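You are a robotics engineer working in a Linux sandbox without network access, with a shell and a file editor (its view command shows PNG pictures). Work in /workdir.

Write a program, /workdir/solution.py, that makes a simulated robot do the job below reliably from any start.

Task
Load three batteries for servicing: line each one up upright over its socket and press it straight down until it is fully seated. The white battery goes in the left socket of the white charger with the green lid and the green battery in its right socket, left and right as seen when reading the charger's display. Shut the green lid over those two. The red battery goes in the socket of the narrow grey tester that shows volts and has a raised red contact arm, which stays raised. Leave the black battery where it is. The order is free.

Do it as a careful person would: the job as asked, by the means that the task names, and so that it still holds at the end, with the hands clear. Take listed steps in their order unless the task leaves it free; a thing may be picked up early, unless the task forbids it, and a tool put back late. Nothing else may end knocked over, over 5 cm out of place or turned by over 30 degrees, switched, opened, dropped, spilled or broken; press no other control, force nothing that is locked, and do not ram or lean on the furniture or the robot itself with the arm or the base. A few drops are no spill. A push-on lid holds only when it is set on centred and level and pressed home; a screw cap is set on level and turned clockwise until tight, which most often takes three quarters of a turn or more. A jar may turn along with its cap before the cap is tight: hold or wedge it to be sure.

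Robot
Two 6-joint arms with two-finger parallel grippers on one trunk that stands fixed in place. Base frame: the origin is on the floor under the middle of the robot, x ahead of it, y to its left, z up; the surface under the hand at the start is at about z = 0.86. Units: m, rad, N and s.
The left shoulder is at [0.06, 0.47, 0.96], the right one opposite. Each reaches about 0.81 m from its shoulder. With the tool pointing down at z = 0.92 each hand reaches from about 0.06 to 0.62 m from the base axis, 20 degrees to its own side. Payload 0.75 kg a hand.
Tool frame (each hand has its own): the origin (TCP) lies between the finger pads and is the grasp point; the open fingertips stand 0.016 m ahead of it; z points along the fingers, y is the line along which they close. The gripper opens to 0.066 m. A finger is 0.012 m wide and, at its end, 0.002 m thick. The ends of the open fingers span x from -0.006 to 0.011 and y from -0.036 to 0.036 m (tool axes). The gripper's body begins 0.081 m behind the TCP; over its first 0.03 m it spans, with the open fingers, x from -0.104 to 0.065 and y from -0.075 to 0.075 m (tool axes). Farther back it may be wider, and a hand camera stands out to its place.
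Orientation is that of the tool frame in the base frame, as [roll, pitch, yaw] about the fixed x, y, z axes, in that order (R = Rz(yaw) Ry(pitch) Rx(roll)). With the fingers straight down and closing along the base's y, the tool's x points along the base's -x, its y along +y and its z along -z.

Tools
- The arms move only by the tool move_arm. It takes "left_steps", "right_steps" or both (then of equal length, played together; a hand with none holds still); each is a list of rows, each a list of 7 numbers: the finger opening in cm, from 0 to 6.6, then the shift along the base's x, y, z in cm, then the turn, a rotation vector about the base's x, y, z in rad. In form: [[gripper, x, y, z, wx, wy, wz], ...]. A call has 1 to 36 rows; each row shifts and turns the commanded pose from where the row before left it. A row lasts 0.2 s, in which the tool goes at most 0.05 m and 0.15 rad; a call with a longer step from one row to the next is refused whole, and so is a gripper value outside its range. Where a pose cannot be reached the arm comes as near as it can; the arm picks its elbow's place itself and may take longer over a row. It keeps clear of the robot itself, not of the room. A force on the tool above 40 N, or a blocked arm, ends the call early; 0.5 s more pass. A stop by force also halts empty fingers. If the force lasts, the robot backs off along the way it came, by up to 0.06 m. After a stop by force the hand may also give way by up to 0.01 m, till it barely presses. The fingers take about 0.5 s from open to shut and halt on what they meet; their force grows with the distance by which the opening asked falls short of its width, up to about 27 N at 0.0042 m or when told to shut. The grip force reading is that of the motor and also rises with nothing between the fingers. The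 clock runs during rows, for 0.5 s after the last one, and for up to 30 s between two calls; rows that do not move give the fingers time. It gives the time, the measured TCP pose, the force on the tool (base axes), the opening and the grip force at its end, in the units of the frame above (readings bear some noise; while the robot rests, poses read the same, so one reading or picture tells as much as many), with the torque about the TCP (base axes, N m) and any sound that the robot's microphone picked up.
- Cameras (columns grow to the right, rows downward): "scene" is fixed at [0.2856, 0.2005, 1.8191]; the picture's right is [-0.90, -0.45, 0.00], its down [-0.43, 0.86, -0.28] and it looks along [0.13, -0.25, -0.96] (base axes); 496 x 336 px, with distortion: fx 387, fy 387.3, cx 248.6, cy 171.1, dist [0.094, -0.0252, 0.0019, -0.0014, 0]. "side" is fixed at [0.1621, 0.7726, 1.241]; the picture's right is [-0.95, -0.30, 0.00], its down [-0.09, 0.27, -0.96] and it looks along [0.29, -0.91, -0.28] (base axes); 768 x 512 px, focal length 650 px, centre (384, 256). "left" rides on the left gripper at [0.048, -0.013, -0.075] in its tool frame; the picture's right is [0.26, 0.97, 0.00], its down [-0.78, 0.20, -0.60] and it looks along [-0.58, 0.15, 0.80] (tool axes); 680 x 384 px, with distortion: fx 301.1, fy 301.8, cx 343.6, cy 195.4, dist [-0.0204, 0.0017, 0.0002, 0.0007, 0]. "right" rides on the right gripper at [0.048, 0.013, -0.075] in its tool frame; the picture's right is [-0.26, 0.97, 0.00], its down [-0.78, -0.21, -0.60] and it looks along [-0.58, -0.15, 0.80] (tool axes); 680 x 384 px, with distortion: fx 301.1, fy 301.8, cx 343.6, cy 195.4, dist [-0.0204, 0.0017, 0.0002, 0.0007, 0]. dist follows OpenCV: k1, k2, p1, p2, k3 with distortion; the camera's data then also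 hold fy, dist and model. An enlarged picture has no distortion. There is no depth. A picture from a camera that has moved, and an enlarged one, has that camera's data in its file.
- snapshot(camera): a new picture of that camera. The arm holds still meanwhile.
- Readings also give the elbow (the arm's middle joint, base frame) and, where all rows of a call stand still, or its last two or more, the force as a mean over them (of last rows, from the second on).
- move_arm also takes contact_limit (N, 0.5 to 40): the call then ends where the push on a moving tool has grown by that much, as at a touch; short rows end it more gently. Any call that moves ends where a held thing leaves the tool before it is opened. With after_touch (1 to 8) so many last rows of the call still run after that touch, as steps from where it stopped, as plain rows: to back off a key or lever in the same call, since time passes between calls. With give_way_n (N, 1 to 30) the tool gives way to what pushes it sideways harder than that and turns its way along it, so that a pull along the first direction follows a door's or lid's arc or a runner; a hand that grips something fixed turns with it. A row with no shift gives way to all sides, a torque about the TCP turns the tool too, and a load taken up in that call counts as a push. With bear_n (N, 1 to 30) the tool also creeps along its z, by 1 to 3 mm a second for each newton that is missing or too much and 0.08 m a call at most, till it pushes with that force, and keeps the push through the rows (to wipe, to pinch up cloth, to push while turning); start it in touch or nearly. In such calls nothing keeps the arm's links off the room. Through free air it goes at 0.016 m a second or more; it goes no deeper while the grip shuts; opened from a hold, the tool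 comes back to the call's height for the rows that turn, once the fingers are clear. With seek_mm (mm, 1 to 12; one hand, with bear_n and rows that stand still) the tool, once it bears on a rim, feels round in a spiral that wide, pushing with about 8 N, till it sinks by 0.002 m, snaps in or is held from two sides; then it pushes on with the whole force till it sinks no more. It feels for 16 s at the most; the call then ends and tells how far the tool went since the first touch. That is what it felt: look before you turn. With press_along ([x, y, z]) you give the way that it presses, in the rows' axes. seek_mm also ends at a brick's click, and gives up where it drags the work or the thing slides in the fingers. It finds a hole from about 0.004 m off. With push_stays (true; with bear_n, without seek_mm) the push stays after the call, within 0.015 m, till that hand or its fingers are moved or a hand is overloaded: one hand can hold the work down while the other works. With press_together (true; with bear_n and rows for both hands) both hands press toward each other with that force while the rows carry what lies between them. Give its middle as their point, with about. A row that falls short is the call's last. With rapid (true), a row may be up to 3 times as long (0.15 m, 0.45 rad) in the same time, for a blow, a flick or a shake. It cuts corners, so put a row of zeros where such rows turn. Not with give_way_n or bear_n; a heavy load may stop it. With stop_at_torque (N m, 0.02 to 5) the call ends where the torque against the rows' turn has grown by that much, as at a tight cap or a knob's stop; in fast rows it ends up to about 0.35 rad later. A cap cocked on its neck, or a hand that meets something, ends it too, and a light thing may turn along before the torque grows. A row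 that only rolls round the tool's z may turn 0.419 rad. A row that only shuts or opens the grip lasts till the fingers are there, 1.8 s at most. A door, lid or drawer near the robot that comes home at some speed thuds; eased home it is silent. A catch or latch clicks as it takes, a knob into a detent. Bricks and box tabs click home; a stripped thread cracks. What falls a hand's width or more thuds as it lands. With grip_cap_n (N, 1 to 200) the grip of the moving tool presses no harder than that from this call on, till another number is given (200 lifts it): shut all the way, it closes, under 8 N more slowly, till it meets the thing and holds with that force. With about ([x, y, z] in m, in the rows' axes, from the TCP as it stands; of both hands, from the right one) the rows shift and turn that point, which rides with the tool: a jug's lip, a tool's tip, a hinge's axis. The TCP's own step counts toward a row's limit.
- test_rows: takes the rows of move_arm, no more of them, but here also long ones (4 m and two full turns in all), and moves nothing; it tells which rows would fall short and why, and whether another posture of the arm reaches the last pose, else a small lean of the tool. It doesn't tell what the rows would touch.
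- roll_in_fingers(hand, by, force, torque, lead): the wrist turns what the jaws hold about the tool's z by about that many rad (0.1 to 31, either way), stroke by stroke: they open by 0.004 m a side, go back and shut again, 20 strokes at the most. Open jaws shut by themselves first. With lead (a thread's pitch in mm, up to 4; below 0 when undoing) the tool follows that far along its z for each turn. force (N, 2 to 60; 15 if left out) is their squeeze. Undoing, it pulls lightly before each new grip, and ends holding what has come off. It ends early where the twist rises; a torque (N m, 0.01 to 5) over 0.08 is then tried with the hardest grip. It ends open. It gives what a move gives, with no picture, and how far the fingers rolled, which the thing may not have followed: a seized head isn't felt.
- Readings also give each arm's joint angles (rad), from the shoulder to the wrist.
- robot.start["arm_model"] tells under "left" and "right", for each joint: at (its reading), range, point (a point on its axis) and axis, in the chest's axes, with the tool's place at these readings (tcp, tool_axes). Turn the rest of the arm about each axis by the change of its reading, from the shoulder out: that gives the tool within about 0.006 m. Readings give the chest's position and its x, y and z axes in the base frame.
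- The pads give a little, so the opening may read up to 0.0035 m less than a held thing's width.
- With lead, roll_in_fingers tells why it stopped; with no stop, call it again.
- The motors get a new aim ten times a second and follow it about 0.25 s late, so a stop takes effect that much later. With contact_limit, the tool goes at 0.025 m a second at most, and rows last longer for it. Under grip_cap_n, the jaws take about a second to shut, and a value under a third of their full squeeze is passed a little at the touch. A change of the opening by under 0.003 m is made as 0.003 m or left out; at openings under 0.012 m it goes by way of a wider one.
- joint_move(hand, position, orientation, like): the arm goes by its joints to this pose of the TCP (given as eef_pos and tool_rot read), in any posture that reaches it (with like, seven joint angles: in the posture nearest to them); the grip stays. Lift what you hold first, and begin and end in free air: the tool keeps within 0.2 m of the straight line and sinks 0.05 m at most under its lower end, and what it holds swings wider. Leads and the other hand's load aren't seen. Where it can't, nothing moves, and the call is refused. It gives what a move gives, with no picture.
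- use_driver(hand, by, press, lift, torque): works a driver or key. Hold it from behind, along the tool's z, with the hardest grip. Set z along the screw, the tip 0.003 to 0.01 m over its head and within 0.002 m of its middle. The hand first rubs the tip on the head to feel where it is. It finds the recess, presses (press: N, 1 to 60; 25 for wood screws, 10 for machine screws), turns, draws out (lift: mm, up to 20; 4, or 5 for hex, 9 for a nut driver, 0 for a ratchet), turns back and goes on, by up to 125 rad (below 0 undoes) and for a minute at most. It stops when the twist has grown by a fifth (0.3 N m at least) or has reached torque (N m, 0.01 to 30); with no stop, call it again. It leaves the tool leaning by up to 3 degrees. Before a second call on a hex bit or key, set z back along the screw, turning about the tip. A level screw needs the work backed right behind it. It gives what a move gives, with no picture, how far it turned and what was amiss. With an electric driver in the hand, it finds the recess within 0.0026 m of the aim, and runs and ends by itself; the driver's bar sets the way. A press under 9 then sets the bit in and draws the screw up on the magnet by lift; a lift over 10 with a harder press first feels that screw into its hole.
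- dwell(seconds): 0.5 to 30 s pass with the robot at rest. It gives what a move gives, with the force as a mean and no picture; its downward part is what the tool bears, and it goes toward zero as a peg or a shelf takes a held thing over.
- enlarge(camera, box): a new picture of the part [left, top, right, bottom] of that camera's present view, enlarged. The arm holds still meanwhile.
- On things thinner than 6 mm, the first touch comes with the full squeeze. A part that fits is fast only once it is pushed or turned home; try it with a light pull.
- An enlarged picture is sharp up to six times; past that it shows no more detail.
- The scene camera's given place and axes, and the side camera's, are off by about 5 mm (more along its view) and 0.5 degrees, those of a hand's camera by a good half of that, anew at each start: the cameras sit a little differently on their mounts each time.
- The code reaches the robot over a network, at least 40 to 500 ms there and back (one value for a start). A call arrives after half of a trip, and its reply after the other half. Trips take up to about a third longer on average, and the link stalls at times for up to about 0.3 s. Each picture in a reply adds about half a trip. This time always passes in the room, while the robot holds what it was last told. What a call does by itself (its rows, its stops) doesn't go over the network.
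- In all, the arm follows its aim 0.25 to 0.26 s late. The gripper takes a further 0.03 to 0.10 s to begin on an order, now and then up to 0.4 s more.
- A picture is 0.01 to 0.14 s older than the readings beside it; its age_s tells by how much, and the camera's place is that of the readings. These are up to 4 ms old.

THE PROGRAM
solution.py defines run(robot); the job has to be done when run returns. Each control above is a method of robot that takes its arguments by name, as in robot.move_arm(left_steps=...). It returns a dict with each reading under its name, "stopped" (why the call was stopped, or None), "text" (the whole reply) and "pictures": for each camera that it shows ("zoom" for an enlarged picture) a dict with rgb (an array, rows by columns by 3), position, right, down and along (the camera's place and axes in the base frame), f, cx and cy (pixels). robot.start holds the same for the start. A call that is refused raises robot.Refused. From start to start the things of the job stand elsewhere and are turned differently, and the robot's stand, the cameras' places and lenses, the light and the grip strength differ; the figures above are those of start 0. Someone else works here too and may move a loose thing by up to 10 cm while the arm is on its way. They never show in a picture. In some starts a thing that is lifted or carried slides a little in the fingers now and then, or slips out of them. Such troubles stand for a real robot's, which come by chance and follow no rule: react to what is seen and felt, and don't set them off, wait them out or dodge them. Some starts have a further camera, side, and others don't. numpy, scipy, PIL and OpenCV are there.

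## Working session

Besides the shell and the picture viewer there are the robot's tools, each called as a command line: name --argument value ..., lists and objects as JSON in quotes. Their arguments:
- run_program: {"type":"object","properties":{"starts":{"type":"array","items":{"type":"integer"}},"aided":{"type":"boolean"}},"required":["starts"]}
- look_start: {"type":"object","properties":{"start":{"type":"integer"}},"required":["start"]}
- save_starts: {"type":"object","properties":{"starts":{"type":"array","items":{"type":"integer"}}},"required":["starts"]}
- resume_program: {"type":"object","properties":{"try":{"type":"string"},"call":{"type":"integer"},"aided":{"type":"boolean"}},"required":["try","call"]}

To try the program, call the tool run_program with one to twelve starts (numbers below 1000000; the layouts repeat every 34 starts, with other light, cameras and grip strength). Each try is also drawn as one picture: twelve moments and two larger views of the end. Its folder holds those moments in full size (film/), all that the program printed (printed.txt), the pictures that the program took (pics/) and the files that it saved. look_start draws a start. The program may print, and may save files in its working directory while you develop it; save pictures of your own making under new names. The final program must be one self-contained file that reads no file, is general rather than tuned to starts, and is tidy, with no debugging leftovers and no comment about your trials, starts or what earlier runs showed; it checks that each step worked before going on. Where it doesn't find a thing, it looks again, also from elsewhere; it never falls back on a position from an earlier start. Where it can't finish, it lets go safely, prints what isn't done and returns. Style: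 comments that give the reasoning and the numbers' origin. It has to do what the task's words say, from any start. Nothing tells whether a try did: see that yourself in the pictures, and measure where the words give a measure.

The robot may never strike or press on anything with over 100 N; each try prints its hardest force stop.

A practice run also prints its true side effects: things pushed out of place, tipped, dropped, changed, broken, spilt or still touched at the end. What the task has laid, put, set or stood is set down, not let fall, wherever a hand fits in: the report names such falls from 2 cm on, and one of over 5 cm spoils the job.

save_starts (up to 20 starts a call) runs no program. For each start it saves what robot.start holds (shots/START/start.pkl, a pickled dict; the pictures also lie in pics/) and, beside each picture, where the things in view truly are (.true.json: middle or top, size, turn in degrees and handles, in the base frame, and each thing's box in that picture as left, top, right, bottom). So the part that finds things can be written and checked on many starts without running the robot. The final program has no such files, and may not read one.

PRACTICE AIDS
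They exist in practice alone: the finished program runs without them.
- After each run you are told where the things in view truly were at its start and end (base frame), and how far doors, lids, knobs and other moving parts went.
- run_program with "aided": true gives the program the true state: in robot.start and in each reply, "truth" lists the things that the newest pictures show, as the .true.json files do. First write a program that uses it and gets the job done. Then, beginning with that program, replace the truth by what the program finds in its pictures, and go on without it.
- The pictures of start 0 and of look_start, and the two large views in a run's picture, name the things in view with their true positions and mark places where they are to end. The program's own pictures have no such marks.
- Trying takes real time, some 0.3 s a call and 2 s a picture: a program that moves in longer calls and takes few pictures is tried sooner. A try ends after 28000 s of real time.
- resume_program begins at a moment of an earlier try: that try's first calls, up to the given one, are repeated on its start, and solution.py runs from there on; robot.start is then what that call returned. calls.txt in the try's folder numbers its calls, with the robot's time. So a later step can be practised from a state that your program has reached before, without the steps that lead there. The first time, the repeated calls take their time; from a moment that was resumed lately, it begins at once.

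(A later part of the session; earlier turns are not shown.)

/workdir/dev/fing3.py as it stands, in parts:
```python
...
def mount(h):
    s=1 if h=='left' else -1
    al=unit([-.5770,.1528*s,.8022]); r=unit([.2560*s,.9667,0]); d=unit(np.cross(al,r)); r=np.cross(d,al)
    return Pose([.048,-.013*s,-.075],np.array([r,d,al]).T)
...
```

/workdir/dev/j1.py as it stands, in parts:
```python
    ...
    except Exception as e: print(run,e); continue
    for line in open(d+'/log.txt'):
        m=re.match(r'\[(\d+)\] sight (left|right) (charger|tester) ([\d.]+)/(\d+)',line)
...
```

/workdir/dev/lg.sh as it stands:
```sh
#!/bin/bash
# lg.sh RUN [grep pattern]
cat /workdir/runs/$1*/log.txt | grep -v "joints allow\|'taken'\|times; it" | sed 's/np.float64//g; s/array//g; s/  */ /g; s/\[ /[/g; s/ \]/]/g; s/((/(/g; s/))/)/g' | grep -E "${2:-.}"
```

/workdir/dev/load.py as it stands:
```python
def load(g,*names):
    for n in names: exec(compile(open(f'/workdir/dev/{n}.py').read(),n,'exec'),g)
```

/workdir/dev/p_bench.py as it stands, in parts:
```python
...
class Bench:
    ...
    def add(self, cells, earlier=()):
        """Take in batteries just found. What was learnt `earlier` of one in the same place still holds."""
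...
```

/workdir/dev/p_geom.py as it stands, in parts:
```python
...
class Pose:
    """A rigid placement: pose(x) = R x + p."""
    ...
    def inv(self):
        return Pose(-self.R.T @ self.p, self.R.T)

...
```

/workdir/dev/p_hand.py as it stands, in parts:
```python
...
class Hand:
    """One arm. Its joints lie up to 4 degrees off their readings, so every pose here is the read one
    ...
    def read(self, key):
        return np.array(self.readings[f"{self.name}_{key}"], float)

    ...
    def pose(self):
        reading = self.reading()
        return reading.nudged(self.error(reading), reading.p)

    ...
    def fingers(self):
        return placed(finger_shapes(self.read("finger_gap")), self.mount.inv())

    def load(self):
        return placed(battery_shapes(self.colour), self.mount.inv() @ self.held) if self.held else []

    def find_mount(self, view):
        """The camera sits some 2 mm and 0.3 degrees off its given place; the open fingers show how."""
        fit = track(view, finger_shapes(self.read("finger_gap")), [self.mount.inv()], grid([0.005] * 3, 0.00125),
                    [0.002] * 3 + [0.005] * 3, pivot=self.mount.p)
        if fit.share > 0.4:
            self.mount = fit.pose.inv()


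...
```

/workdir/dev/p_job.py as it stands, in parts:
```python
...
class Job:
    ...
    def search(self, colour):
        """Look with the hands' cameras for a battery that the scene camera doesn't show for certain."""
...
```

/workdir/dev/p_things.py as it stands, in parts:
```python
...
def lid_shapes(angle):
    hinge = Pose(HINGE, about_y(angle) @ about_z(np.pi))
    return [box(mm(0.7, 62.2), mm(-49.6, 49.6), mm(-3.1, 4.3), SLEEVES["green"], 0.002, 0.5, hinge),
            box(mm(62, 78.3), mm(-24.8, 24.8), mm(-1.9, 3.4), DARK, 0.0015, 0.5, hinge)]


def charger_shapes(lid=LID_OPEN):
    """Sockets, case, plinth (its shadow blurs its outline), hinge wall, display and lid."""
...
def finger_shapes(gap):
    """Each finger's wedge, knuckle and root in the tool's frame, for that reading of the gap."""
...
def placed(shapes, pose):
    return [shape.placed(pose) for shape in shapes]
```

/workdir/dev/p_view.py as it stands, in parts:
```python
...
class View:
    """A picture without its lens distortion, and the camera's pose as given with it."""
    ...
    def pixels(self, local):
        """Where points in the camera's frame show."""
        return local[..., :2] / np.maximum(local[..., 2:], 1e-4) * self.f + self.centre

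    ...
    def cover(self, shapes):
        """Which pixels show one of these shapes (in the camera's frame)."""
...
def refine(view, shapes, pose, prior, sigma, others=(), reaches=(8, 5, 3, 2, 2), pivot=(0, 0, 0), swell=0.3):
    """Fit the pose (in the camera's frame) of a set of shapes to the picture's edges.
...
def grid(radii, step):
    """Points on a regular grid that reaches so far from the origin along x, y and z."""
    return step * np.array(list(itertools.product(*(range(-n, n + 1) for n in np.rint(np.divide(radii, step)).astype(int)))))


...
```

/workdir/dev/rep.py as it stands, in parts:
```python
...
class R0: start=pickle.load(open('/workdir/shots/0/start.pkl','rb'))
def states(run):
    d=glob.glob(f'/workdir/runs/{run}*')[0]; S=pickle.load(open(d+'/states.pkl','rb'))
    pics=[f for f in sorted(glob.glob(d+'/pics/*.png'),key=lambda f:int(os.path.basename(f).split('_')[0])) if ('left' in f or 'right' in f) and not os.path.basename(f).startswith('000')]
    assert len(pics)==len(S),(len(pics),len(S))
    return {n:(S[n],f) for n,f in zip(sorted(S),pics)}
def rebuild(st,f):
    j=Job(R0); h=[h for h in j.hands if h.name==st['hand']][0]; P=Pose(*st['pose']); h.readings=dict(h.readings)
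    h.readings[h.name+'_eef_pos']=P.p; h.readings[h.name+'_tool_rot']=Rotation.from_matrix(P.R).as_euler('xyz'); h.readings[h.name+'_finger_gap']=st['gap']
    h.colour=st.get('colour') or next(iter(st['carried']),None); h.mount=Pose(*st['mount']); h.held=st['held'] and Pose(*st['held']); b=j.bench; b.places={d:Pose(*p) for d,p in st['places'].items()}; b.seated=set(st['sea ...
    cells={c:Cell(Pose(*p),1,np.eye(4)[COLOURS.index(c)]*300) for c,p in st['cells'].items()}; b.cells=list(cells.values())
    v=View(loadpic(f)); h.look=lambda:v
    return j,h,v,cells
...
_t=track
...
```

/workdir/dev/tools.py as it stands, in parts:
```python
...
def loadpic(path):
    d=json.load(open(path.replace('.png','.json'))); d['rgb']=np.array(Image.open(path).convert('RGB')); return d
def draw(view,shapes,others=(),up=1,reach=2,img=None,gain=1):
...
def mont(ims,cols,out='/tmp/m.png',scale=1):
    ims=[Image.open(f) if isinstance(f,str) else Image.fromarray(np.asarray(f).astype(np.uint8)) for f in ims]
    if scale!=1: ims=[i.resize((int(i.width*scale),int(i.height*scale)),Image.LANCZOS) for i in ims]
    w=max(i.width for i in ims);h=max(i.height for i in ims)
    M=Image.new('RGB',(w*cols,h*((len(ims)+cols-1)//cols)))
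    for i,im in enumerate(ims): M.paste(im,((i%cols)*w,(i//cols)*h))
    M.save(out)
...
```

```bash
cd /workdir; for s in 109 851 214; do echo == $s; dev/lg.sh 015_start$s 'survey' | tail -6 | cut -c1-200; done; dev/lg.sh 015_start851 LID | cut -c1-60 | tr '\n' ' '; echo;  dev/lg.sh 015_start531 'LID|!!' | cut -c1-60 | tr '\n' ' '; ls runs/015_start851/pics | tail -22 | tr '\n' ' '; cat dev/tools.py
```

```text
== 109
[161] survey {'charger': ([545.2, -51.5]), (0.6), 'tester': ([445.2, 119.5]), (0.3)} lid 100 {'black': ([335.2, -70.9]), 0.73, '')} 1
[213] survey {'charger': ([545.2, -51.7]), (0.3), 'tester': ([445.2, 119.5]), (0.4)} lid 20 {'black': ([335.2, -70.9]), 0.74, '')} 1
[219] survey {'charger': ([545.2, -51.7]), (0.3), 'tester': ([445.2, 119.5]), (0.4)} lid 20 {'black': ([335.2, -70.9]), 0.71, '')} 1
[225] survey {'charger': ([545.2, -51.7]), (0.3), 'tester': ([445.3, 119.5]), (0.3)} lid 20 {'black': ([335.2, -70.9]), 0.69, '')} 1
[230] survey {'charger': ([545.3, -51.7]), (0.3), 'tester': ([445.2, 119.5]), (0.4)} lid 20 {'black': ([335.2, -70.9]), 0.71, '')} 1
[236] survey {'charger': ([545.3, -51.7]), (0.3), 'tester': ([445.2, 119.5]), (0.4)} lid 20 {'black': ([335.2, -70.9]), 0.74, '')} 1
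== 851
[149] survey {'charger': ([545.8, 1.6]), (-0.5), 'tester': ([446.8, 173.7]), (-0.3)} lid 100 {'black': ([334.2, -17.5]), 0.69, '')} 1
[201] survey {'charger': ([545.5, 1.5]), (-0.6), 'tester': ([446.8, 173.8]), (-0.3)} lid 20 {'black': ([334.3, -17.5]), 0.69, '')} 1
[207] survey {'charger': ([545.5, 1.6]), (-0.6), 'tester': ([446.8, 173.8]), (-0.4)} lid 20 {'black': ([334.3, -17.5]), 0.69, '')} 1
[213] survey {'charger': ([545.6, 1.6]), (-0.7), 'tester': ([446.8, 173.7]), (-0.3)} lid 20 {'black': ([334.3, -17.5]), 0.68, '')} 1
[219] survey {'charger': ([545.6, 1.6]), (-0.7), 'tester': ([446.8, 173.7]), (-0.3)} lid 20 {'black': ([334.3, -17.5]), 0.69, '')} 1
[225] survey {'charger': ([545.6, 1.5]), (-0.7), 'tester': ([446.8, 173.7]), (-0.4)} lid 20 {'black': ([334.3, -17.5]), 0.7, '')} 1
== 214
[8] survey {'charger': ([546.2, -45.]), (0.1), 'tester': ([446.1, 125.5]), (-0.1)} lid 100 {'white': ([353.8, -15.7]), 0.43, ''), 'green': ([407.1, -214.4]), 0.41, ''), 'red': ([356.5, 255.1]), 0.55, 
[67] survey {'charger': ([546.1, -45.1]), (0.3), 'tester': ([446.1, 125.5]), (-0.1)} lid 100 {'green': ([407.1, -214.5]), 0.42, ''), 'red': ([356.5, 255.1]), 0.59, ''), 'black': ([336. , -64.6]), 0.82
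[128] survey {'charger': ([546.1, -45.1]), (0.2), 'tester': ([446.2, 125.5]), (-0.2)} lid 100 {'red': ([356.5, 255.1]), 0.63, ''), 'black': ([336. , -64.6]), 0.85, '')} 2
[172] survey {'charger': ([546.1, -45.1]), (0.2), 'tester': ([446.1, 125.4]), (-0.1)} lid 100 {'black': ([336. , -64.6]), 0.86, '')} 1
[223] survey {'charger': ([545.9, -45.4]), (-0.2), 'tester': ([446.1, 125.4]), (-0.2)} lid 20 {'black': ([336. , -64.6]), 0.84, '')} 1
[228] survey {'charger': ([546.2, -45.5]), (-0.1), 'tester': ([446. , 125.4]), (-0.1)} lid 0 {'black': ([336. , -64.6]), 0.8, '')} 1
[90] LID 100.5 [-37.9 5.3 -19.3] [97] LID 101.3 [-41.7 2.7 -19.6] [99] LID 101.8 [-41. 1.9 -20.4] [165] LID 93.7 [-23.3 10.5 37.] [166] LID 79.2 [-30.9 13.5 35.9] [167] LID 56.5 [-36.2 11.8 35.1] [168] LID 52.5 [-39.4 9.3 36.4] [169] LID 49.1 [-44.5 8.2 37.] [170] LID 45.9 [-49.3 5.6 36.8] [171] LID 42.9 [-53.9 3.9 35.6] [172] LID 39.8 [-57.8 0.5 33.7] [173] LID 36.1 [-60.5 -1.3 29.3] [174] LID 33.6 [-63.3 -5.6 26.8] [175] LID 29.7 [-65.4 -10.3 21.5] [176] LID 27.3 [-65.3 -13. 17.7] [177] LID 21.7 [-70.2 -11.1 12.5] [178] LID 17.2 [-73.4 -8.9 10.6] [179] LID 15.9 [-73.8 -8.9 9.2] [180] LID 13.1 [-75. -9.8 6.1] [181] LID 12.5 [-75.2 -10.3 5.2] [182] LID 11.3 [-75.6 -10.3 3.8] [184] LID 7.1 [-76.3 -9.8 -2.2] [185] LID 4.1 [-76.5 -9.9 -6.1] [186] LID 0.5 [-76.8 -10. -10.8] 
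[58] LID 100.5 [-31.8 59. -17.7] [99] LID 100.8 [-39.7 1. -19.] [104] LID 101.1 [-42.1 -1.9 -16.4] [170] LID 100.8 [-15. 9.4 31.8] [172] LID 97.5 [-16.1 10.7 40.1] [173] LID 94.6 [-18.9 10.9 36.7] [174] LID 86.1 [-24.6 12.1 36.5] [175] LID 77.8 [-31. 12.9 35.3] [176] LID 72.3 [-35.1 11.1 36.3] [177] LID 50.3 [-39.8 9.9 36.2] [178] LID 46.4 [-44.4 7.7 36.6] [179] LID 42.5 [-49.2 5.5 36.5] [180] LID 39.2 [-54.3 4.4 37.] [181] LID 34.7 [-58.2 2.6 33.] [182] LID 32.0 [-59.7 -3.1 28.9] [183] LID 0.4 [-61.6 -7.1 27.] [183] !! move_arm None {'heard': 'thud, thud'} 241_zoom.json 241_zoom.png 244_right.json 244_right.png 246_scene.json 246_scene.png 247_zoom.json 247_zoom.png 250_right.json 250_right.png 252_scene.json 252_scene.png 253_zoom.json 253_zoom.png 256_right.json 256_right.png 258_scene.json 258_scene.png 259_zoom.json 259_zoom.png 262_right.json 262_right.png import pickle,json,glob,os
from PIL import Image
np.set_printoptions(precision=4,suppress=True,linewidth=200)
def loadpic(path):
    d=json.load(open(path.replace('.png','.json'))); d['rgb']=np.array(Image.open(path).convert('RGB')); return d
def draw(view,shapes,others=(),up=1,reach=2,img=None,gain=1):
    im=img if img is not None else cv2.resize(np.clip(255*(view.rgb/255)**(1/gain),0,255).astype(np.uint8),None,fx=up,fy=up,interpolation=cv2.INTER_CUBIC)
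    e=Edges(view,shapes,others)
    if len(e)==0: return im
    gap,clear=e.offsets(view,reach)
    for p,g,c in zip(e.pixels,gap,clear):
        col=(0,255,255) if (c>.5 and abs(g)<1) else (255,0,255)
        cv2.circle(im,tuple(int(v) for v in np.rint(((p+.5)*up-.5)*16)),14,col,-1,cv2.LINE_AA,4)
    return im
def mont(ims,cols,out='/tmp/m.png',scale=1):
    ims=[Image.open(f) if isinstance(f,str) else Image.fromarray(np.asarray(f).astype(np.uint8)) for f in ims]
    if scale!=1: ims=[i.resize((int(i.width*scale),int(i.height*scale)),Image.LANCZOS) for i in ims]
    w=max(i.width for i in ims);h=max(i.height for i in ims)
    M=Image.new('RGB',(w*cols,h*((len(ims)+cols-1)//cols)))
    for i,im in enumerate(ims): M.paste(im,((i%cols)*w,(i//cols)*h))
    M.save(out)
def truth(s):
    out=[];seen=set()
    for f in sorted(glob.glob(f'/workdir/shots/{s}/pics/*.true.json')):
        for t in json.load(open(f))['things']:
            key=(t['name'],tuple(t.get('centre',t.get('top'))))
            if key not in seen: seen.add(key); out.append(t)
    g=lambda n:[np.array(t['centre']) for t in out if t['name']==n]
    w=[np.array(t['top']) for t in out if t['name']=='battery charger first well'][0]
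    c=w-[.02,.03,.022]; r=g('rechargeable battery'); a=g('alkaline battery')
    r=sorted(r,key=lambda p:-p[1]); a=sorted(a,key=lambda p:-p[1]); f=lambda p:np.r_[p[:2],.86]
    return dict(charger=c,tester=c+[-.1,.17,0],white=f(r[0]),green=f(r[1]),red=f(a[0]),black=c+[-.21,-.02,0])
```

```bash
cd /workdir; cat > /tmp/t.py <<'E'
exec(open('/workdir/dev/rep.py').read())
ims=[]
for run in ('015_start851','015_start109','015_start320'):
    d=f'/workdir/runs/{run}'; f=sorted(glob.glob(d+'/pics/*scene.png'),key=lambda f:int(os.path.basename(f).split('_')[0]))[-1]
    st=list(pickle.load(open(d+'/states.pkl','rb')).values())[-1]; v=View(loadpic(f)); ch=v.given.inv()@Pose(*st['places']['charger'])
    c=v.pixels(ch([0.02,0,0.05])).astype(int); up=5
    green=v.labels==1
    print(run,[(a,int(2*np.sum(green&cv)-cv.sum())) for a in range(0,50,5) for cv in [v.cover(placed(lid_shapes(np.radians(a))[:1],ch))]])
    print([(a,round(refine(v,placed(lid_shapes(np.radians(a)),Pose()),ch,ch,[1e-4]*6,placed(charger_shapes()[:6],ch),(2,)).share,2)) for a in range(0,50,5)])
    for a in (0,20):
        im=draw(v,placed(charger_shapes(np.radians(a)),ch),up=up); ims.append(im[(c[1]-40)*up:(c[1]+40)*up,(c[0]-40)*up:(c[0]+40)*up])
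mont(ims[0::2]+ims[1::2],3)
E
python3 /tmp/t.py
```

```text
015_start851 [(0, 1102), (5, 1058), (10, 1086), (15, 1095), (20, 1117), (25, 1099), (30, 1033), (35, 964), (40, 842), (45, 774)]
[(0, np.float64(0.95)), (5, np.float64(0.95)), (10, np.float64(0.95)), (15, np.float64(0.95)), (20, np.float64(0.65)), (25, np.float64(0.62)), (30, np.float64(0.61)), (35, np.float64(0.59)), (40, np.float64(0.57)), (45, np.float64(0.62))]
015_start109 [(0, 831), (5, 806), (10, 809), (15, 838), (20, 875), (25, 845), (30, 801), (35, 741), (40, 636), (45, 580)]
[(0, np.float64(0.96)), (5, np.float64(0.96)), (10, np.float64(0.9)), (15, np.float64(0.83)), (20, np.float64(0.48)), (25, np.float64(0.37)), (30, np.float64(0.37)), (35, np.float64(0.39)), (40, np.float64(0.35)), (45, np.float64(0.33))]
015_start320 [(0, 1302), (5, 1302), (10, 1261), (15, 1278), (20, 1264), (25, 1274), (30, 1244), (35, 1187), (40, 1125), (45, 1032)]
[(0, np.float64(0.75)), (5, np.float64(0.77)), (10, np.float64(0.71)), (15, np.float64(0.69)), (20, np.float64(0.62)), (25, np.float64(0.4)), (30, np.float64(0.47)), (35, np.float64(0.45)), (40, np.float64(0.45)), (45, np.float64(0.48))]
```

View /tmp/m.png

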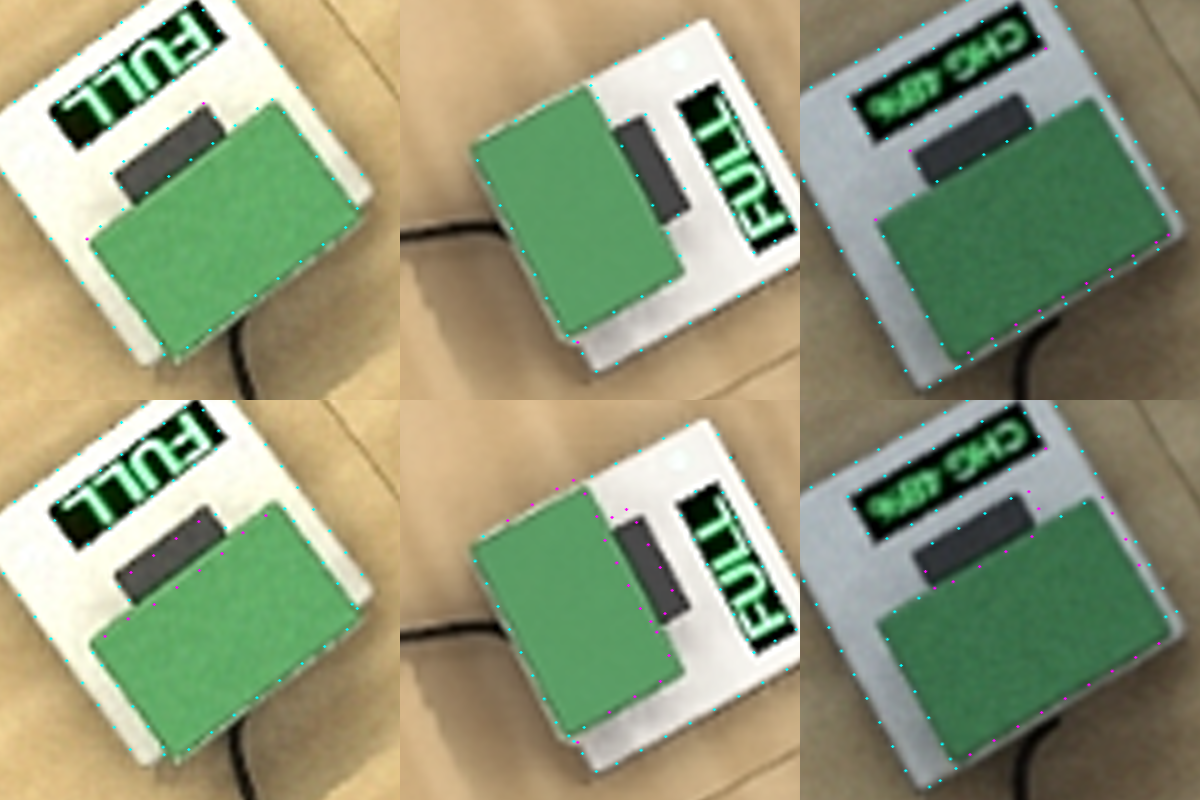

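```bash
cd /workdir; cat > dev/sum.py <<'E'
# sum.py RUNPREFIX: anomalies in the logs
import glob,re,sys,numpy as np
num=lambda s:np.array(s.split(),float)
for d in sorted(glob.glob('/workdir/runs/'+sys.argv[1]+'*')):
    out=[];errs=[];tilt=0;prev={}
    for l in open(d+'/log.txt'):
        l=re.sub(r'np.float64|array','',l); n=l.split(']')[0][1:]
        m=re.search(r'\] load (\w+) ([\d.]+)/\d+ d=\[(.*?)\] r=\[(.*?)\](?:.*err \[(.*?)\] tilt (\w+))?',l)
        if m:
            if np.linalg.norm(num(m[3]))>2 or np.linalg.norm(num(m[4]))>2 or float(m[2])<.55: out.append(f'{n} load {m[1]} {m[2]} d{num(m[3])} r{num(m[4])} tilt {m[6]}')
            if m[5]: errs.append(np.abs(num(m[5])).max()); tilt=max(tilt,int(m[6]))
        m=re.search(r'\] battery (\w+) ([\d.]+)/\d+ \[(.*?)\]',l)
        if m and (np.linalg.norm(num(m[3]))>6 or float(m[2])<.55): out.append(f'{n} battery {m[1]} {m[2]} {num(m[3])}')
        m=re.search(r'\] lowered to ([-\d.]+)',l)
        if m and abs(float(m[1]))>2: out.append(f'{n} lowered {m[1]}')
        if 'SETBACK' in l or 'LYING' in l or ('!!' in l and 'thud' not in l): out.append(re.sub(' +',' ',l.strip())[:150])
        m=re.search(r'plan (\w+) (\w+) lean (\d+) heading (-?\d+)',l)
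        if m: prev[m[1]]=f'{m[2][0]}{m[3]}/{m[4]}'
    print(d.split('/')[-1],' '.join(prev.values()),'maxerr',max(errs,default=None),'tilt',tilt); [print('    ',o) for o in out]
E
python3 dev/sum.py 015; cat > /tmp/t.py <<'E'
exec(open('/workdir/dev/rep.py').read())
for d in sorted(glob.glob('/workdir/runs/01[45]_*')):
  F=sorted(glob.glob(d+'/pics/*scene.png'),key=lambda f:int(os.path.basename(f).split('_')[0])); o=[]
  for f in (F[1],F[-1]):
    st=list(pickle.load(open(d+'/states.pkl','rb')).values())[-1]; v=View(loadpic(f)); ch=v.given.inv()@Pose(*st['places']['charger'])
    green=v.labels==1
    o.append([int(2*np.sum(green&cv)-cv.sum()) for a in (0,32,100) for cv in [v.cover(placed(lid_shapes(np.radians(a))[:1],ch))]])
    o.append([round(float(refine(v,lid_shapes(np.radians(a)),ch,ch,[1e-4]*6,placed(charger_shapes()[:6],ch),(2,)).share),2) for a in (0,32,100)])
  print(d[-8:],*o)
E
python3 /tmp/t.py
```

```text
015_start109 r45/70 r45/-70 l15/-25 maxerr 1.6 tilt 1
     [56] !! move_arm None {'right hand out of reach, approached as far as the arm can': "row 1 (row 1: the arm can't take that pose from this posture; sho
     [216] sight SETBACK the charger is not where it was 0.37/127
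     [222] sight SETBACK the charger is not where it was 0.34/140
     [227] sight SETBACK the charger is not where it was 0.25/163
     [233] sight SETBACK the charger is not where it was 0.34/141
     [239] sight SETBACK the charger is not where it was 0.36/135
015_start214 r45/-23 r35/-64 l15/-26 maxerr 1.5 tilt 2
     [225] sight SETBACK the charger is not where it was 0.26/169
015_start320 r35/69 r25/137 l15/-25 maxerr 1.6 tilt 2
     19 load white 0.71 d[ 1.8  0.5 -2.4] r[-0.   1.7  0. ] tilt 0
     23 load white 0.66 d[-1.7 -0.4  2.1] r[ 0.3 -1.6 -0.2] tilt 2
015_start39 l45/-9 r40/63 l15/-46 maxerr 1.9 tilt 2
     25 load white 0.78 d[-1.9 -0.   1.1] r[-0.4 -0.7  0.4] tilt 0
     142 battery red 0.92 [4.4 3.7 2.1]
     [238] sight SETBACK the charger is not where it was 0.26/145
015_start425 r35/42 r25/136 l15/-24 maxerr 1.4 tilt 1
     [107] survey {'charger': (([ 544.4, -101.7]), (0.1)), 'tester': (([444.7, 69. ]), (0.1))} lid 100 {'red': (([416. , 226.6]), 0.81, ''), 'black': (([ 6
     [153] survey {'charger': (([ 544.4, -101.7]), (0.1)), 'tester': (([443. , 69.3]), (0.2))} lid 100 {'black': (([ 629.1, -197.1]), 0.36, 'LYING')} 1
015_start531 r40/-3 r25/3 l15/-18 maxerr 4.5 tilt 3
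     12 battery white 0.78 [-2.8 -6.5  1.3]
     21 load white 0.38 d[0. 0. 0.] r[0. 0. 0.] tilt 0
     24 load white 0.35 d[0. 0. 0.] r[0. 0. 0.] tilt 0
     26 load white 0.39 d[0. 0. 0.] r[0. 0. 0.] tilt 1
     28 load white 0.73 d[-0.2  4.3  0.3] r[-0.4  0.4  0.3] tilt 1
     72 battery green 0.95 [-3.8 -3.  -5.5]
     80 load green 0.90 d[-1.3  2.   0.8] r[ 1.8 -0.1 -0.8] tilt 3
015_start638 r30/50 r20/49 l25/21 maxerr 1.2 tilt 2
015_start742 r45/18 r35/27 l20/-15 maxerr 1.2 tilt 2
     56 battery green 0.90 [-3.9 -3.8 -2.6]
015_start851 l45/-30 r45/17 l15/-7 maxerr 2.4 tilt 2
     120 load red 0.92 d[-0.8 -0.6  5.1] r[ 0.1 -2.2 -0. ] tilt 2
     [204] sight SETBACK the charger is not where it was 0.25/145
     [210] sight SETBACK the charger is not where it was 0.25/145
     [216] sight SETBACK the charger is not where it was 0.25/147
     [222] sight SETBACK the charger is not where it was 0.26/147
     [228] sight SETBACK the charger is not where it was 0.25/148
015_start961 r45/27 r35/22 l20/55 maxerr 1.6 tilt 1
_start28 [-1801, -1490, 279] [0.02, 0.11, 0.93] [1337, 1170, -747] [0.93, 0.38, 0.09]
4_start3 [-1563, -1276, 190] [0.04, 0.07, 0.95] [1063, 964, -664] [0.94, 0.46, 0.1]
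4_start4 [-1404, -1020, 444] [0.12, 0.04, 0.94] [1020, 920, -646] [0.88, 0.5, 0.09]
4_start5 [-1315, -884, 570] [0.07, 0.05, 0.96] [1055, 848, -698] [0.9, 0.31, 0.07]
4_start6 [-1308, -1255, -228] [0.0, 0.19, 0.9] [876, 855, -348] [0.59, 0.57, 0.11]
4_start8 [-1541, -1129, 420] [0.07, 0.09, 0.93] [1133, 1013, -708] [0.85, 0.55, 0.11]
start109 [-1261, -1088, 78] [0.09, 0.14, 0.95] [831, 782, -494] [0.96, 0.37, 0.1]
start214 [-1143, -976, 113] [0.02, 0.02, 0.96] [837, 698, -461] [0.94, 0.29, 0.05]
start320 [-1736, -1706, -302] [0.05, 0.06, 0.9] [1302, 1222, -456] [0.75, 0.47, 0.19]
_start39 [-1943, -1813, -307] [0.12, 0.13, 0.96] [1493, 1361, -705] [0.79, 0.36, 0.09]
start425 [-1281, -1180, 14] [0.03, 0.05, 0.93] [933, 802, -422] [0.92, 0.29, 0.05]
start531 [-1494, -1055, 451] [0.1, 0.12, 0.95] [1140, 939, -729] [0.94, 0.35, 0.07]
start638 [-1686, -1357, 290] [0.08, 0.08, 0.94] [1334, 1117, -766] [0.91, 0.46, 0.06]
start742 [-1483, -1271, 122] [0.12, 0.12, 0.93] [1087, 1007, -526] [0.92, 0.37, 0.04]
start851 [-1456, -1266, 195] [0.03, 0.13, 0.79] [1102, 1022, -551] [0.95, 0.61, 0.1]
start961 [-1027, -814, 134] [0.02, 0.06, 0.96] [663, 484, -550] [0.9, 0.39, 0.03]
```

```bash
cd /workdir; dev/lg.sh 015_start531 'mount|battery|load|sight|lowered' | head -32 | cut -c1-175; cat > /tmp/t.py <<'E'
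exec(open('/workdir/dev/rep.py').read())
S=states('015_start531'); ims=[]
k=sorted(S); print(k)
j,h,v,c=rebuild(*S[k[0]]); h.find_mount(v); ims.append(draw(v,h.fingers(),gain=2))
for n in (21,28,80):
    j,h,v,c=rebuild(*S[n]); ims.append(draw(v,h.fingers()+h.load(),gain=2))
d='/workdir/runs/015_start425'; Z=sorted(glob.glob(d+'/pics/*zoom.png'),key=lambda f:int(os.path.basename(f).split('_')[0])); print([os.path.basename(z) for z in Z])
ims+= [Z[-1],Z[-2]]
mont(ims,2)
E
python3 /tmp/t.py
```

```text
[9] mount right 0.49/145 d=[-4.4 -1.5 3.] r=[-0.2 0.2 0.8]
[9] sight right charger 0.94/308 d=[15.3 3. -9.3] r=[-1. 0.5 -0.5]
[12] battery white 0.78/61 [-2.8 -6.5 1.3] pad-axis [-71.6 -4.3 90.5]
[15] battery white 0.75/88 [0.8 1. 0.8] pad-axis [-24.6 2.4 59.2]
[17] battery white 0.66/116 [1.3 0.1 -0.1] pad-axis [1.3 0.3 44.8]
[21] load white 0.38/98 d=[0. 0. 0.] r=[0. 0. 0.] est mid-sock [-153.4 -10.4 53.] lean [0.1 0.] err [-2.4 -3.4 0.] tilt 0
[24] sight right charger 0.83/172 d=[2.4 1.4 0.3] r=[-0.2 0.2 0.3]
[24] load white 0.35/98 d=[0. 0. 0.] r=[0. 0. 0.] est mid-sock [-57.7 3.5 65.] lean [0.5 0.4] err [-0.7 -4.5 -1.] tilt 0
[26] sight right charger 0.84/159 d=[0.8 0.3 0.7] r=[0. 0.2 -0.2]
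[26] load white 0.39/104 d=[0. 0. 0.] r=[0. 0. 0.] est mid-sock [-24.4 1.3 59.7] lean [-0.1 0.1] err [-0.4 -3.7 -0.3] tilt 1
[28] sight right charger 0.78/159 d=[0.3 0.5 0.7] r=[0. -0. 0.]
[28] load white 0.73/104 d=[-0.2 4.3 0.3] r=[-0.4 0.4 0.3] est mid-sock [1.3 4. 55.3] lean [0.4 -0.5] err [0.3 -0. -0.7] tilt 1
[60] lowered to -0.2 (0.2,0.3,31.0|-1) (-0.6,-0.4,28.3|2) (-0.9,0.4,28.5|-3) (-1.2,0.6,28.6|-6) (-0.3,0.1,29.5|-4) (0.5,0.4,30.5|4) (-0.5,-1.1,29.3|-4) (0.0,-0.8,29.8|-2) (0.4
[61] load white 0.81/58 d=[-0.4 0.5 0.1] r=[-0.3 -0.2 0.2] est mid-sock [-1.4 -1.3 25.2] lean [0.5 -0.1] err [0.6 0.7 0.2] tilt 1
[72] battery green 0.95/54 [-3.8 -3. -5.5] pad-axis [-74. -8.4 81.7]
[74] battery green 0.91/75 [-0.5 0.1 0.5] pad-axis [-26.1 -1.5 60.2]
[76] battery green 0.89/99 [-0.4 0.6 0.4] pad-axis [-1.1 0. 43.6]
[80] load green 0.90/80 d=[-1.3 2. 0.8] r=[1.8 -0.1 -0.8] est mid-sock [-175.3 -18.5 53.9] lean [-0. 2.] err [-1.3 0.5 -0.1] tilt 3
[83] sight right charger 0.85/184 d=[2.2 2.3 1.9] r=[-0.1 -0. -0.5]
[83] load green 0.92/79 d=[-0. -0.1 0.1] r=[0.6 -0. -0.3] est mid-sock [-57.8 -1.6 66.6] lean [0.2 0.8] err [0.2 0.4 0.6] tilt 1
[85] sight right charger 0.79/213 d=[0.3 0.5 0.6] r=[-0.1 0. -0.1]
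[85] load green 0.86/79 d=[0. 0.1 -0.4] r=[-0.1 -0.1 0.] est mid-sock [-24.6 -0.5 59.7] lean [-0.1 -0.1] err [-0.6 0.5 0.7] tilt 0
[87] sight right charger 0.71/172 d=[0.6 0.4 0.1] r=[-0.1 -0. 0.1]
[87] load green 0.90/78 d=[0.2 0.3 -0.] r=[-0.2 0.1 0.1] est mid-sock [0.2 1.1 54.8] lean [0. -0.1] err [-0.8 0.1 0.8] tilt 0
[102] lowered to 0.3 (2.0,0.1,27.9|6) (0.6,-0.6,21.7|1) (0.1,0.1,19.8|5) (-0.3,-0.2,14.5|4) (-0.5,0.5,6.8|4) (-0.7,0.1,6.6|-3) (0.4,1.3,5.3|5) (-0.3,0.4,2.7|3) (-0.3,-0.1,2.3|
[103] load green 0.84/49 d=[-0.5 1.3 0.2] r=[-1.1 -0.4 0.5] est mid-sock [-2. -1.8 27.8] lean [0.3 -0.7] err [0. 0.2 -0.2] tilt 2
[113] mount left 0.87/139 d=[1.5 0.5 0.] r=[-0. -0.1 -0.1]
[113] sight left tester 0.81/245 d=[10.9 9.4 1.3] r=[1.5 -1.2 1.5]
[116] battery red 0.89/49 [-0. 2.2 0.9] pad-axis [-65.9 25.1 90.]
[119] battery red 0.85/75 [1.1 -0. 0.] pad-axis [-22.4 8. 57.5]
[121] battery red 0.84/89 [0.6 0.1 -0.6] pad-axis [-0.5 -0.1 45.1]
[125] load red 0.86/88 d=[-0.7 0. -0.6] r=[-0.5 -0.4 0.2] est mid-sock [21.6 152.7 53.9] lean [-0.5 -0.4] err [1.6 1.7 0.9] tilt 1
[9, 12, 15, 17, 21, 24, 26, 28, 61, 72, 74, 76, 80, 83, 85, 87, 103, 113, 116, 119, 121, 125, 128, 131, 134, 148, 157, 159]
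['005_zoom.png', '007_zoom.png', '008_zoom.png', '068_zoom.png', '069_zoom.png', '070_zoom.png', '128_zoom.png', '129_zoom.png', '180_zoom.png', '239_zoom.png', '240_zoom.png']
```

View /tmp/m.png

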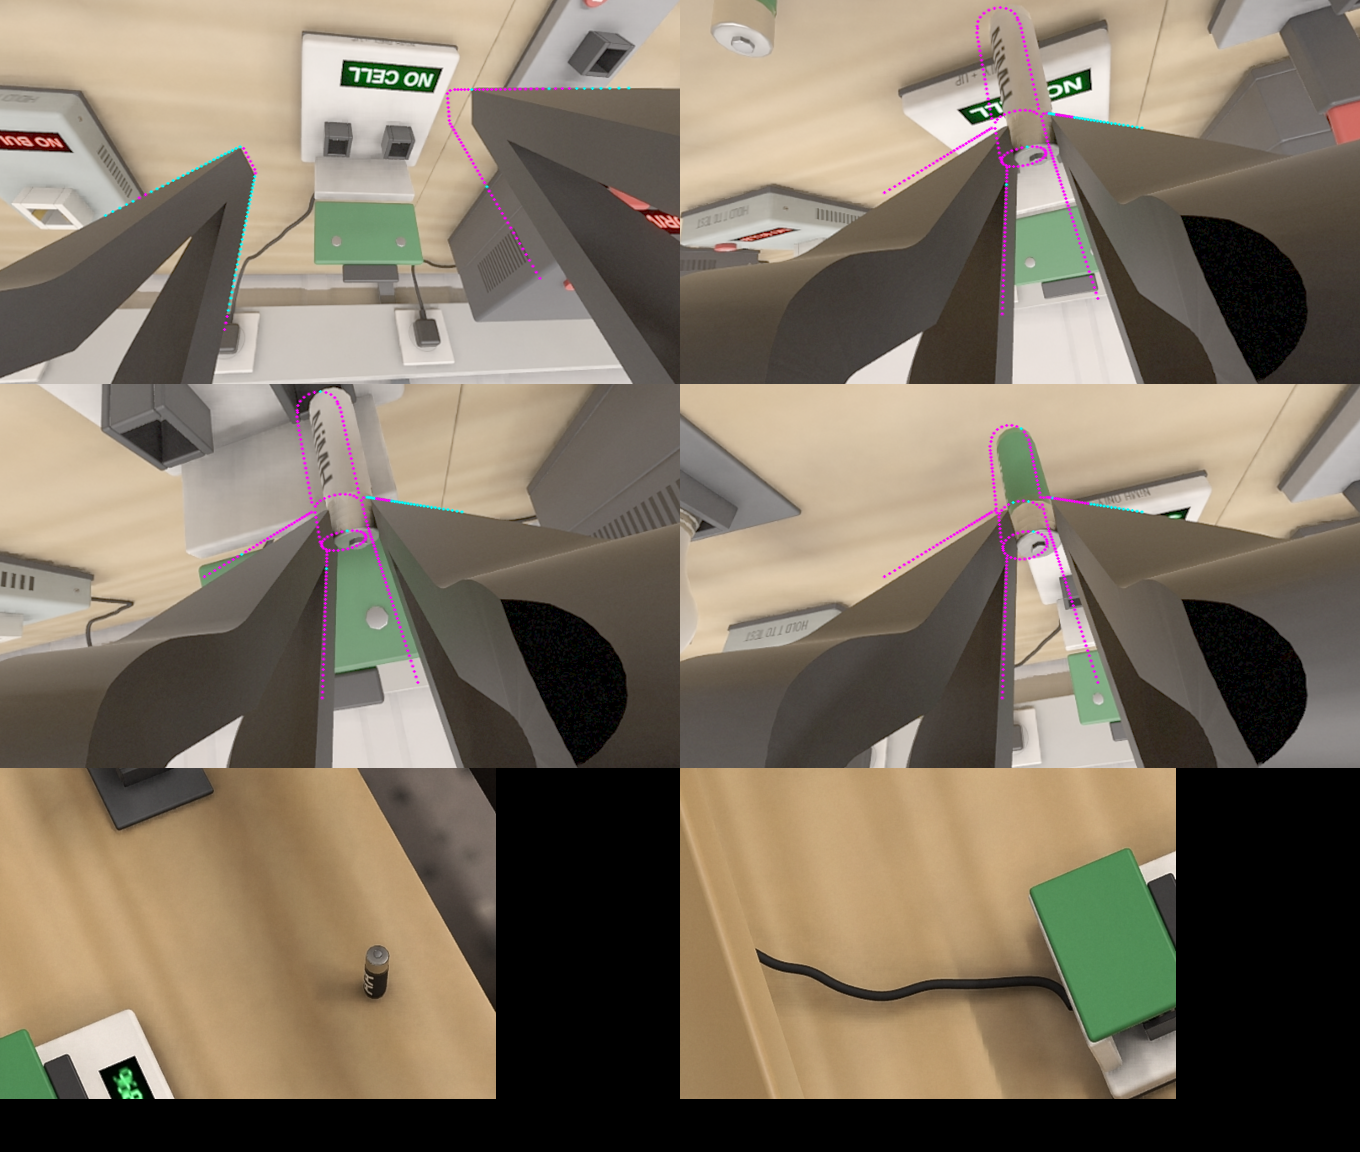

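```bash
cd /workdir; cat > /tmp/t.py <<'E'
exec(open('/workdir/dev/rep.py').read())
for k,v in R0.start['arm_model']['left'].items():
    if k=='joints': print([np.round(j['range'],2) for j in v])
V=[]
for d in sorted(glob.glob('/workdir/runs/01[45]_*')):
    S=states(os.path.basename(d)); seen=set()
    for n,(st,f) in S.items():
        if st['hand'] not in seen: seen.add(st['hand']); V.append((d[-8:],st['hand'],f,f'{d}/pics/000_{st["hand"]}.png'))
j=Job(R0)
for name,hn,f,f0 in V:
    h=Hand(None,dict(R0.start),hn); o=[]
    for ff in (f,f0):
        v=View(loadpic(ff)); t=time.time()
        fit=_t(v,finger_shapes(0.066),[h.mount.inv()],grid([0.012]*3,0.0012),[0.004]*3+[0.005]*3,pivot=h.mount.p)
        o+=[round(float(fit.share),2),((fit.pose.inv().p-h.mount.p)*1000).round(1)]
    print(name,hn[0],*o,round(time.time()-t,1))
E
python3 /tmp/t.py; python3 -c "
import pickle; s=pickle.load(open('/workdir/shots/0/start.pkl','rb')); print(str(s['arm_model']['left'])[:1200])"
```

```text
_start28 r 0.8 [ 0.6 -3.   0.2] 0.95 [ 0.6 -3.1  0.2] 0.4
_start28 l 0.86 [-2.   1.4  7.1] 0.94 [-2.   1.3  7.2] 0.4
4_start3 r 0.8 [-0.9 -0.2  1.7] 0.8 [-0.9 -0.4  2. ] 0.4
4_start3 l 0.89 [-0.5  1.9  5.2] 0.94 [-0.5  1.6  5.3] 0.4
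4_start4 r 0.78 [-1.9 -1.1  2.1] 0.8 [-2.  -1.3  2.1] 0.4
4_start4 l 0.8 [-0.2  0.8  5.7] 0.93 [-0.3  0.8  5.7] 0.4
4_start5 l 0.77 [-3.5 -2.   5.5] 0.9 [-3.5 -2.1  5.6] 0.4
4_start5 r 0.77 [1.4 2.7 4.4] 0.83 [1.4 2.6 4.4] 0.3
4_start6 r 0.76 [ 0.5 -2.6  6. ] 0.91 [ 0.5 -2.5  6. ] 0.2
4_start6 l 0.86 [-0.2 -1.8  1.8] 0.96 [-0.2 -1.9  1.9] 0.3
4_start8 r 0.8 [-4.2 -1.5  3.6] 0.88 [-4.2 -1.7  3.6] 0.3
4_start8 l 0.81 [-0.4  0.6  2.6] 0.95 [-0.4  0.5  2.6] 0.3
start109 r 0.77 [-1.2  3.2  1.4] 0.83 [-1.3  3.   1.5] 0.4
start109 l 0.86 [6.  2.5 1.7] 0.95 [6.  2.4 1.7] 0.4
start214 r 0.8 [0.8 0.4 1.7] 0.9 [0.7 0.3 1.7] 0.4
start214 l 0.85 [-2.1  0.7  2.3] 0.94 [-2.1  0.7  2.3] 0.4
start320 r 0.79 [-0.8  0.  -0.8] 0.78 [-0.9 -0.1 -0.7] 0.2
start320 l 0.82 [0.5 1.2 3.7] 0.95 [0.5 1.1 3.7] 0.4
_start39 l 0.86 [-0.8 -0.3  3.7] 0.9 [-0.8 -0.3  3.7] 0.4
_start39 r 0.77 [ 0.1  0.4 -3.4] 0.91 [ 0.1  0.2 -3.5] 0.3
start425 r 0.82 [-2.   1.   4.8] 0.88 [-2.1  0.8  4.9] 0.3
start425 l 0.86 [ 3.2 -0.7  0.4] 0.97 [ 3.1 -0.7  0.5] 0.3
start531 r 0.78 [-6.9 -5.5 12.8] 0.88 [-6.9 -5.4 12.8] 0.2
start531 l 0.87 [1.5 0.5 0.1] 0.97 [1.5 0.5 0.2] 0.2
start638 r 0.81 [-5.4 -0.9  7.5] 0.86 [-5.4 -1.   7.6] 0.2
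start638 l 0.8 [ 5.9 -1.6 -3.9] 0.95 [ 5.8 -1.7 -3.7] 0.3
start742 r 0.79 [-1.8 -0.3  5.5] 0.92 [-1.8 -0.5  5.5] 0.3
start742 l 0.84 [ 0.1 -0.4  3.9] 0.97 [ 0.1 -0.5  3.9] 0.4
start851 l 0.88 [-2.   1.4 -0.3] 0.96 [-2.   1.4 -0.4] 0.4
start851 r 0.77 [-0.2 -1.2  0.2] 0.79 [-0.1 -1.4  0.3] 0.4
start961 r 0.79 [-3.  -1.9  2. ] 0.84 [-3. -2.  2.] 0.3
start961 l 0.9 [ 3.1 -0.4  1.3] 0.95 [ 3.1 -0.4  1.3] 0.3
{'at': [1.0472, 0.25272, 0.0, 1.05366, 0.00105, 1.84848, 1.04598], 'range': [[-3.05433, 3.05433], [-1.81514, 1.22173], [0.0, 0.0], [0.03491, 3.10669], [-3.05433, 3.05433], [-1.8326, 2.19911], [-3.05433, 3.05433]], 'point': [[0.06, 0.47, -0.0481], [0.06, 0.47, 0.0], [0.06, 0.47, 0.0], [0.1263, 0.3551, 0.2756], [0.2229, 0.1879, 0.3279], [0.2711, 0.1044, 0.354], [0.2704, 0.1055, 0.2493]], 'axis': [[0.0, 0.0, -1.0], [0.866, 0.5001, 0.0], [0.0, 0.0, 0.0], [0.866, 0.5001, 0.0], [-0.4827, 0.8359, -0.2614], [0.8661, 0.4998, -0.001], [0.0075, -0.011, 0.9999]], 'slides': [False, False, False, False, False, False, False], 'tcp': [0.2697, 0.1065, 0.1543], 'tool_axes': [[-1.0, 0.0005, 0.0067], [0.0006, 0.9999, 0.011], [-0.0067, 0.011, -0.9999]]}
```

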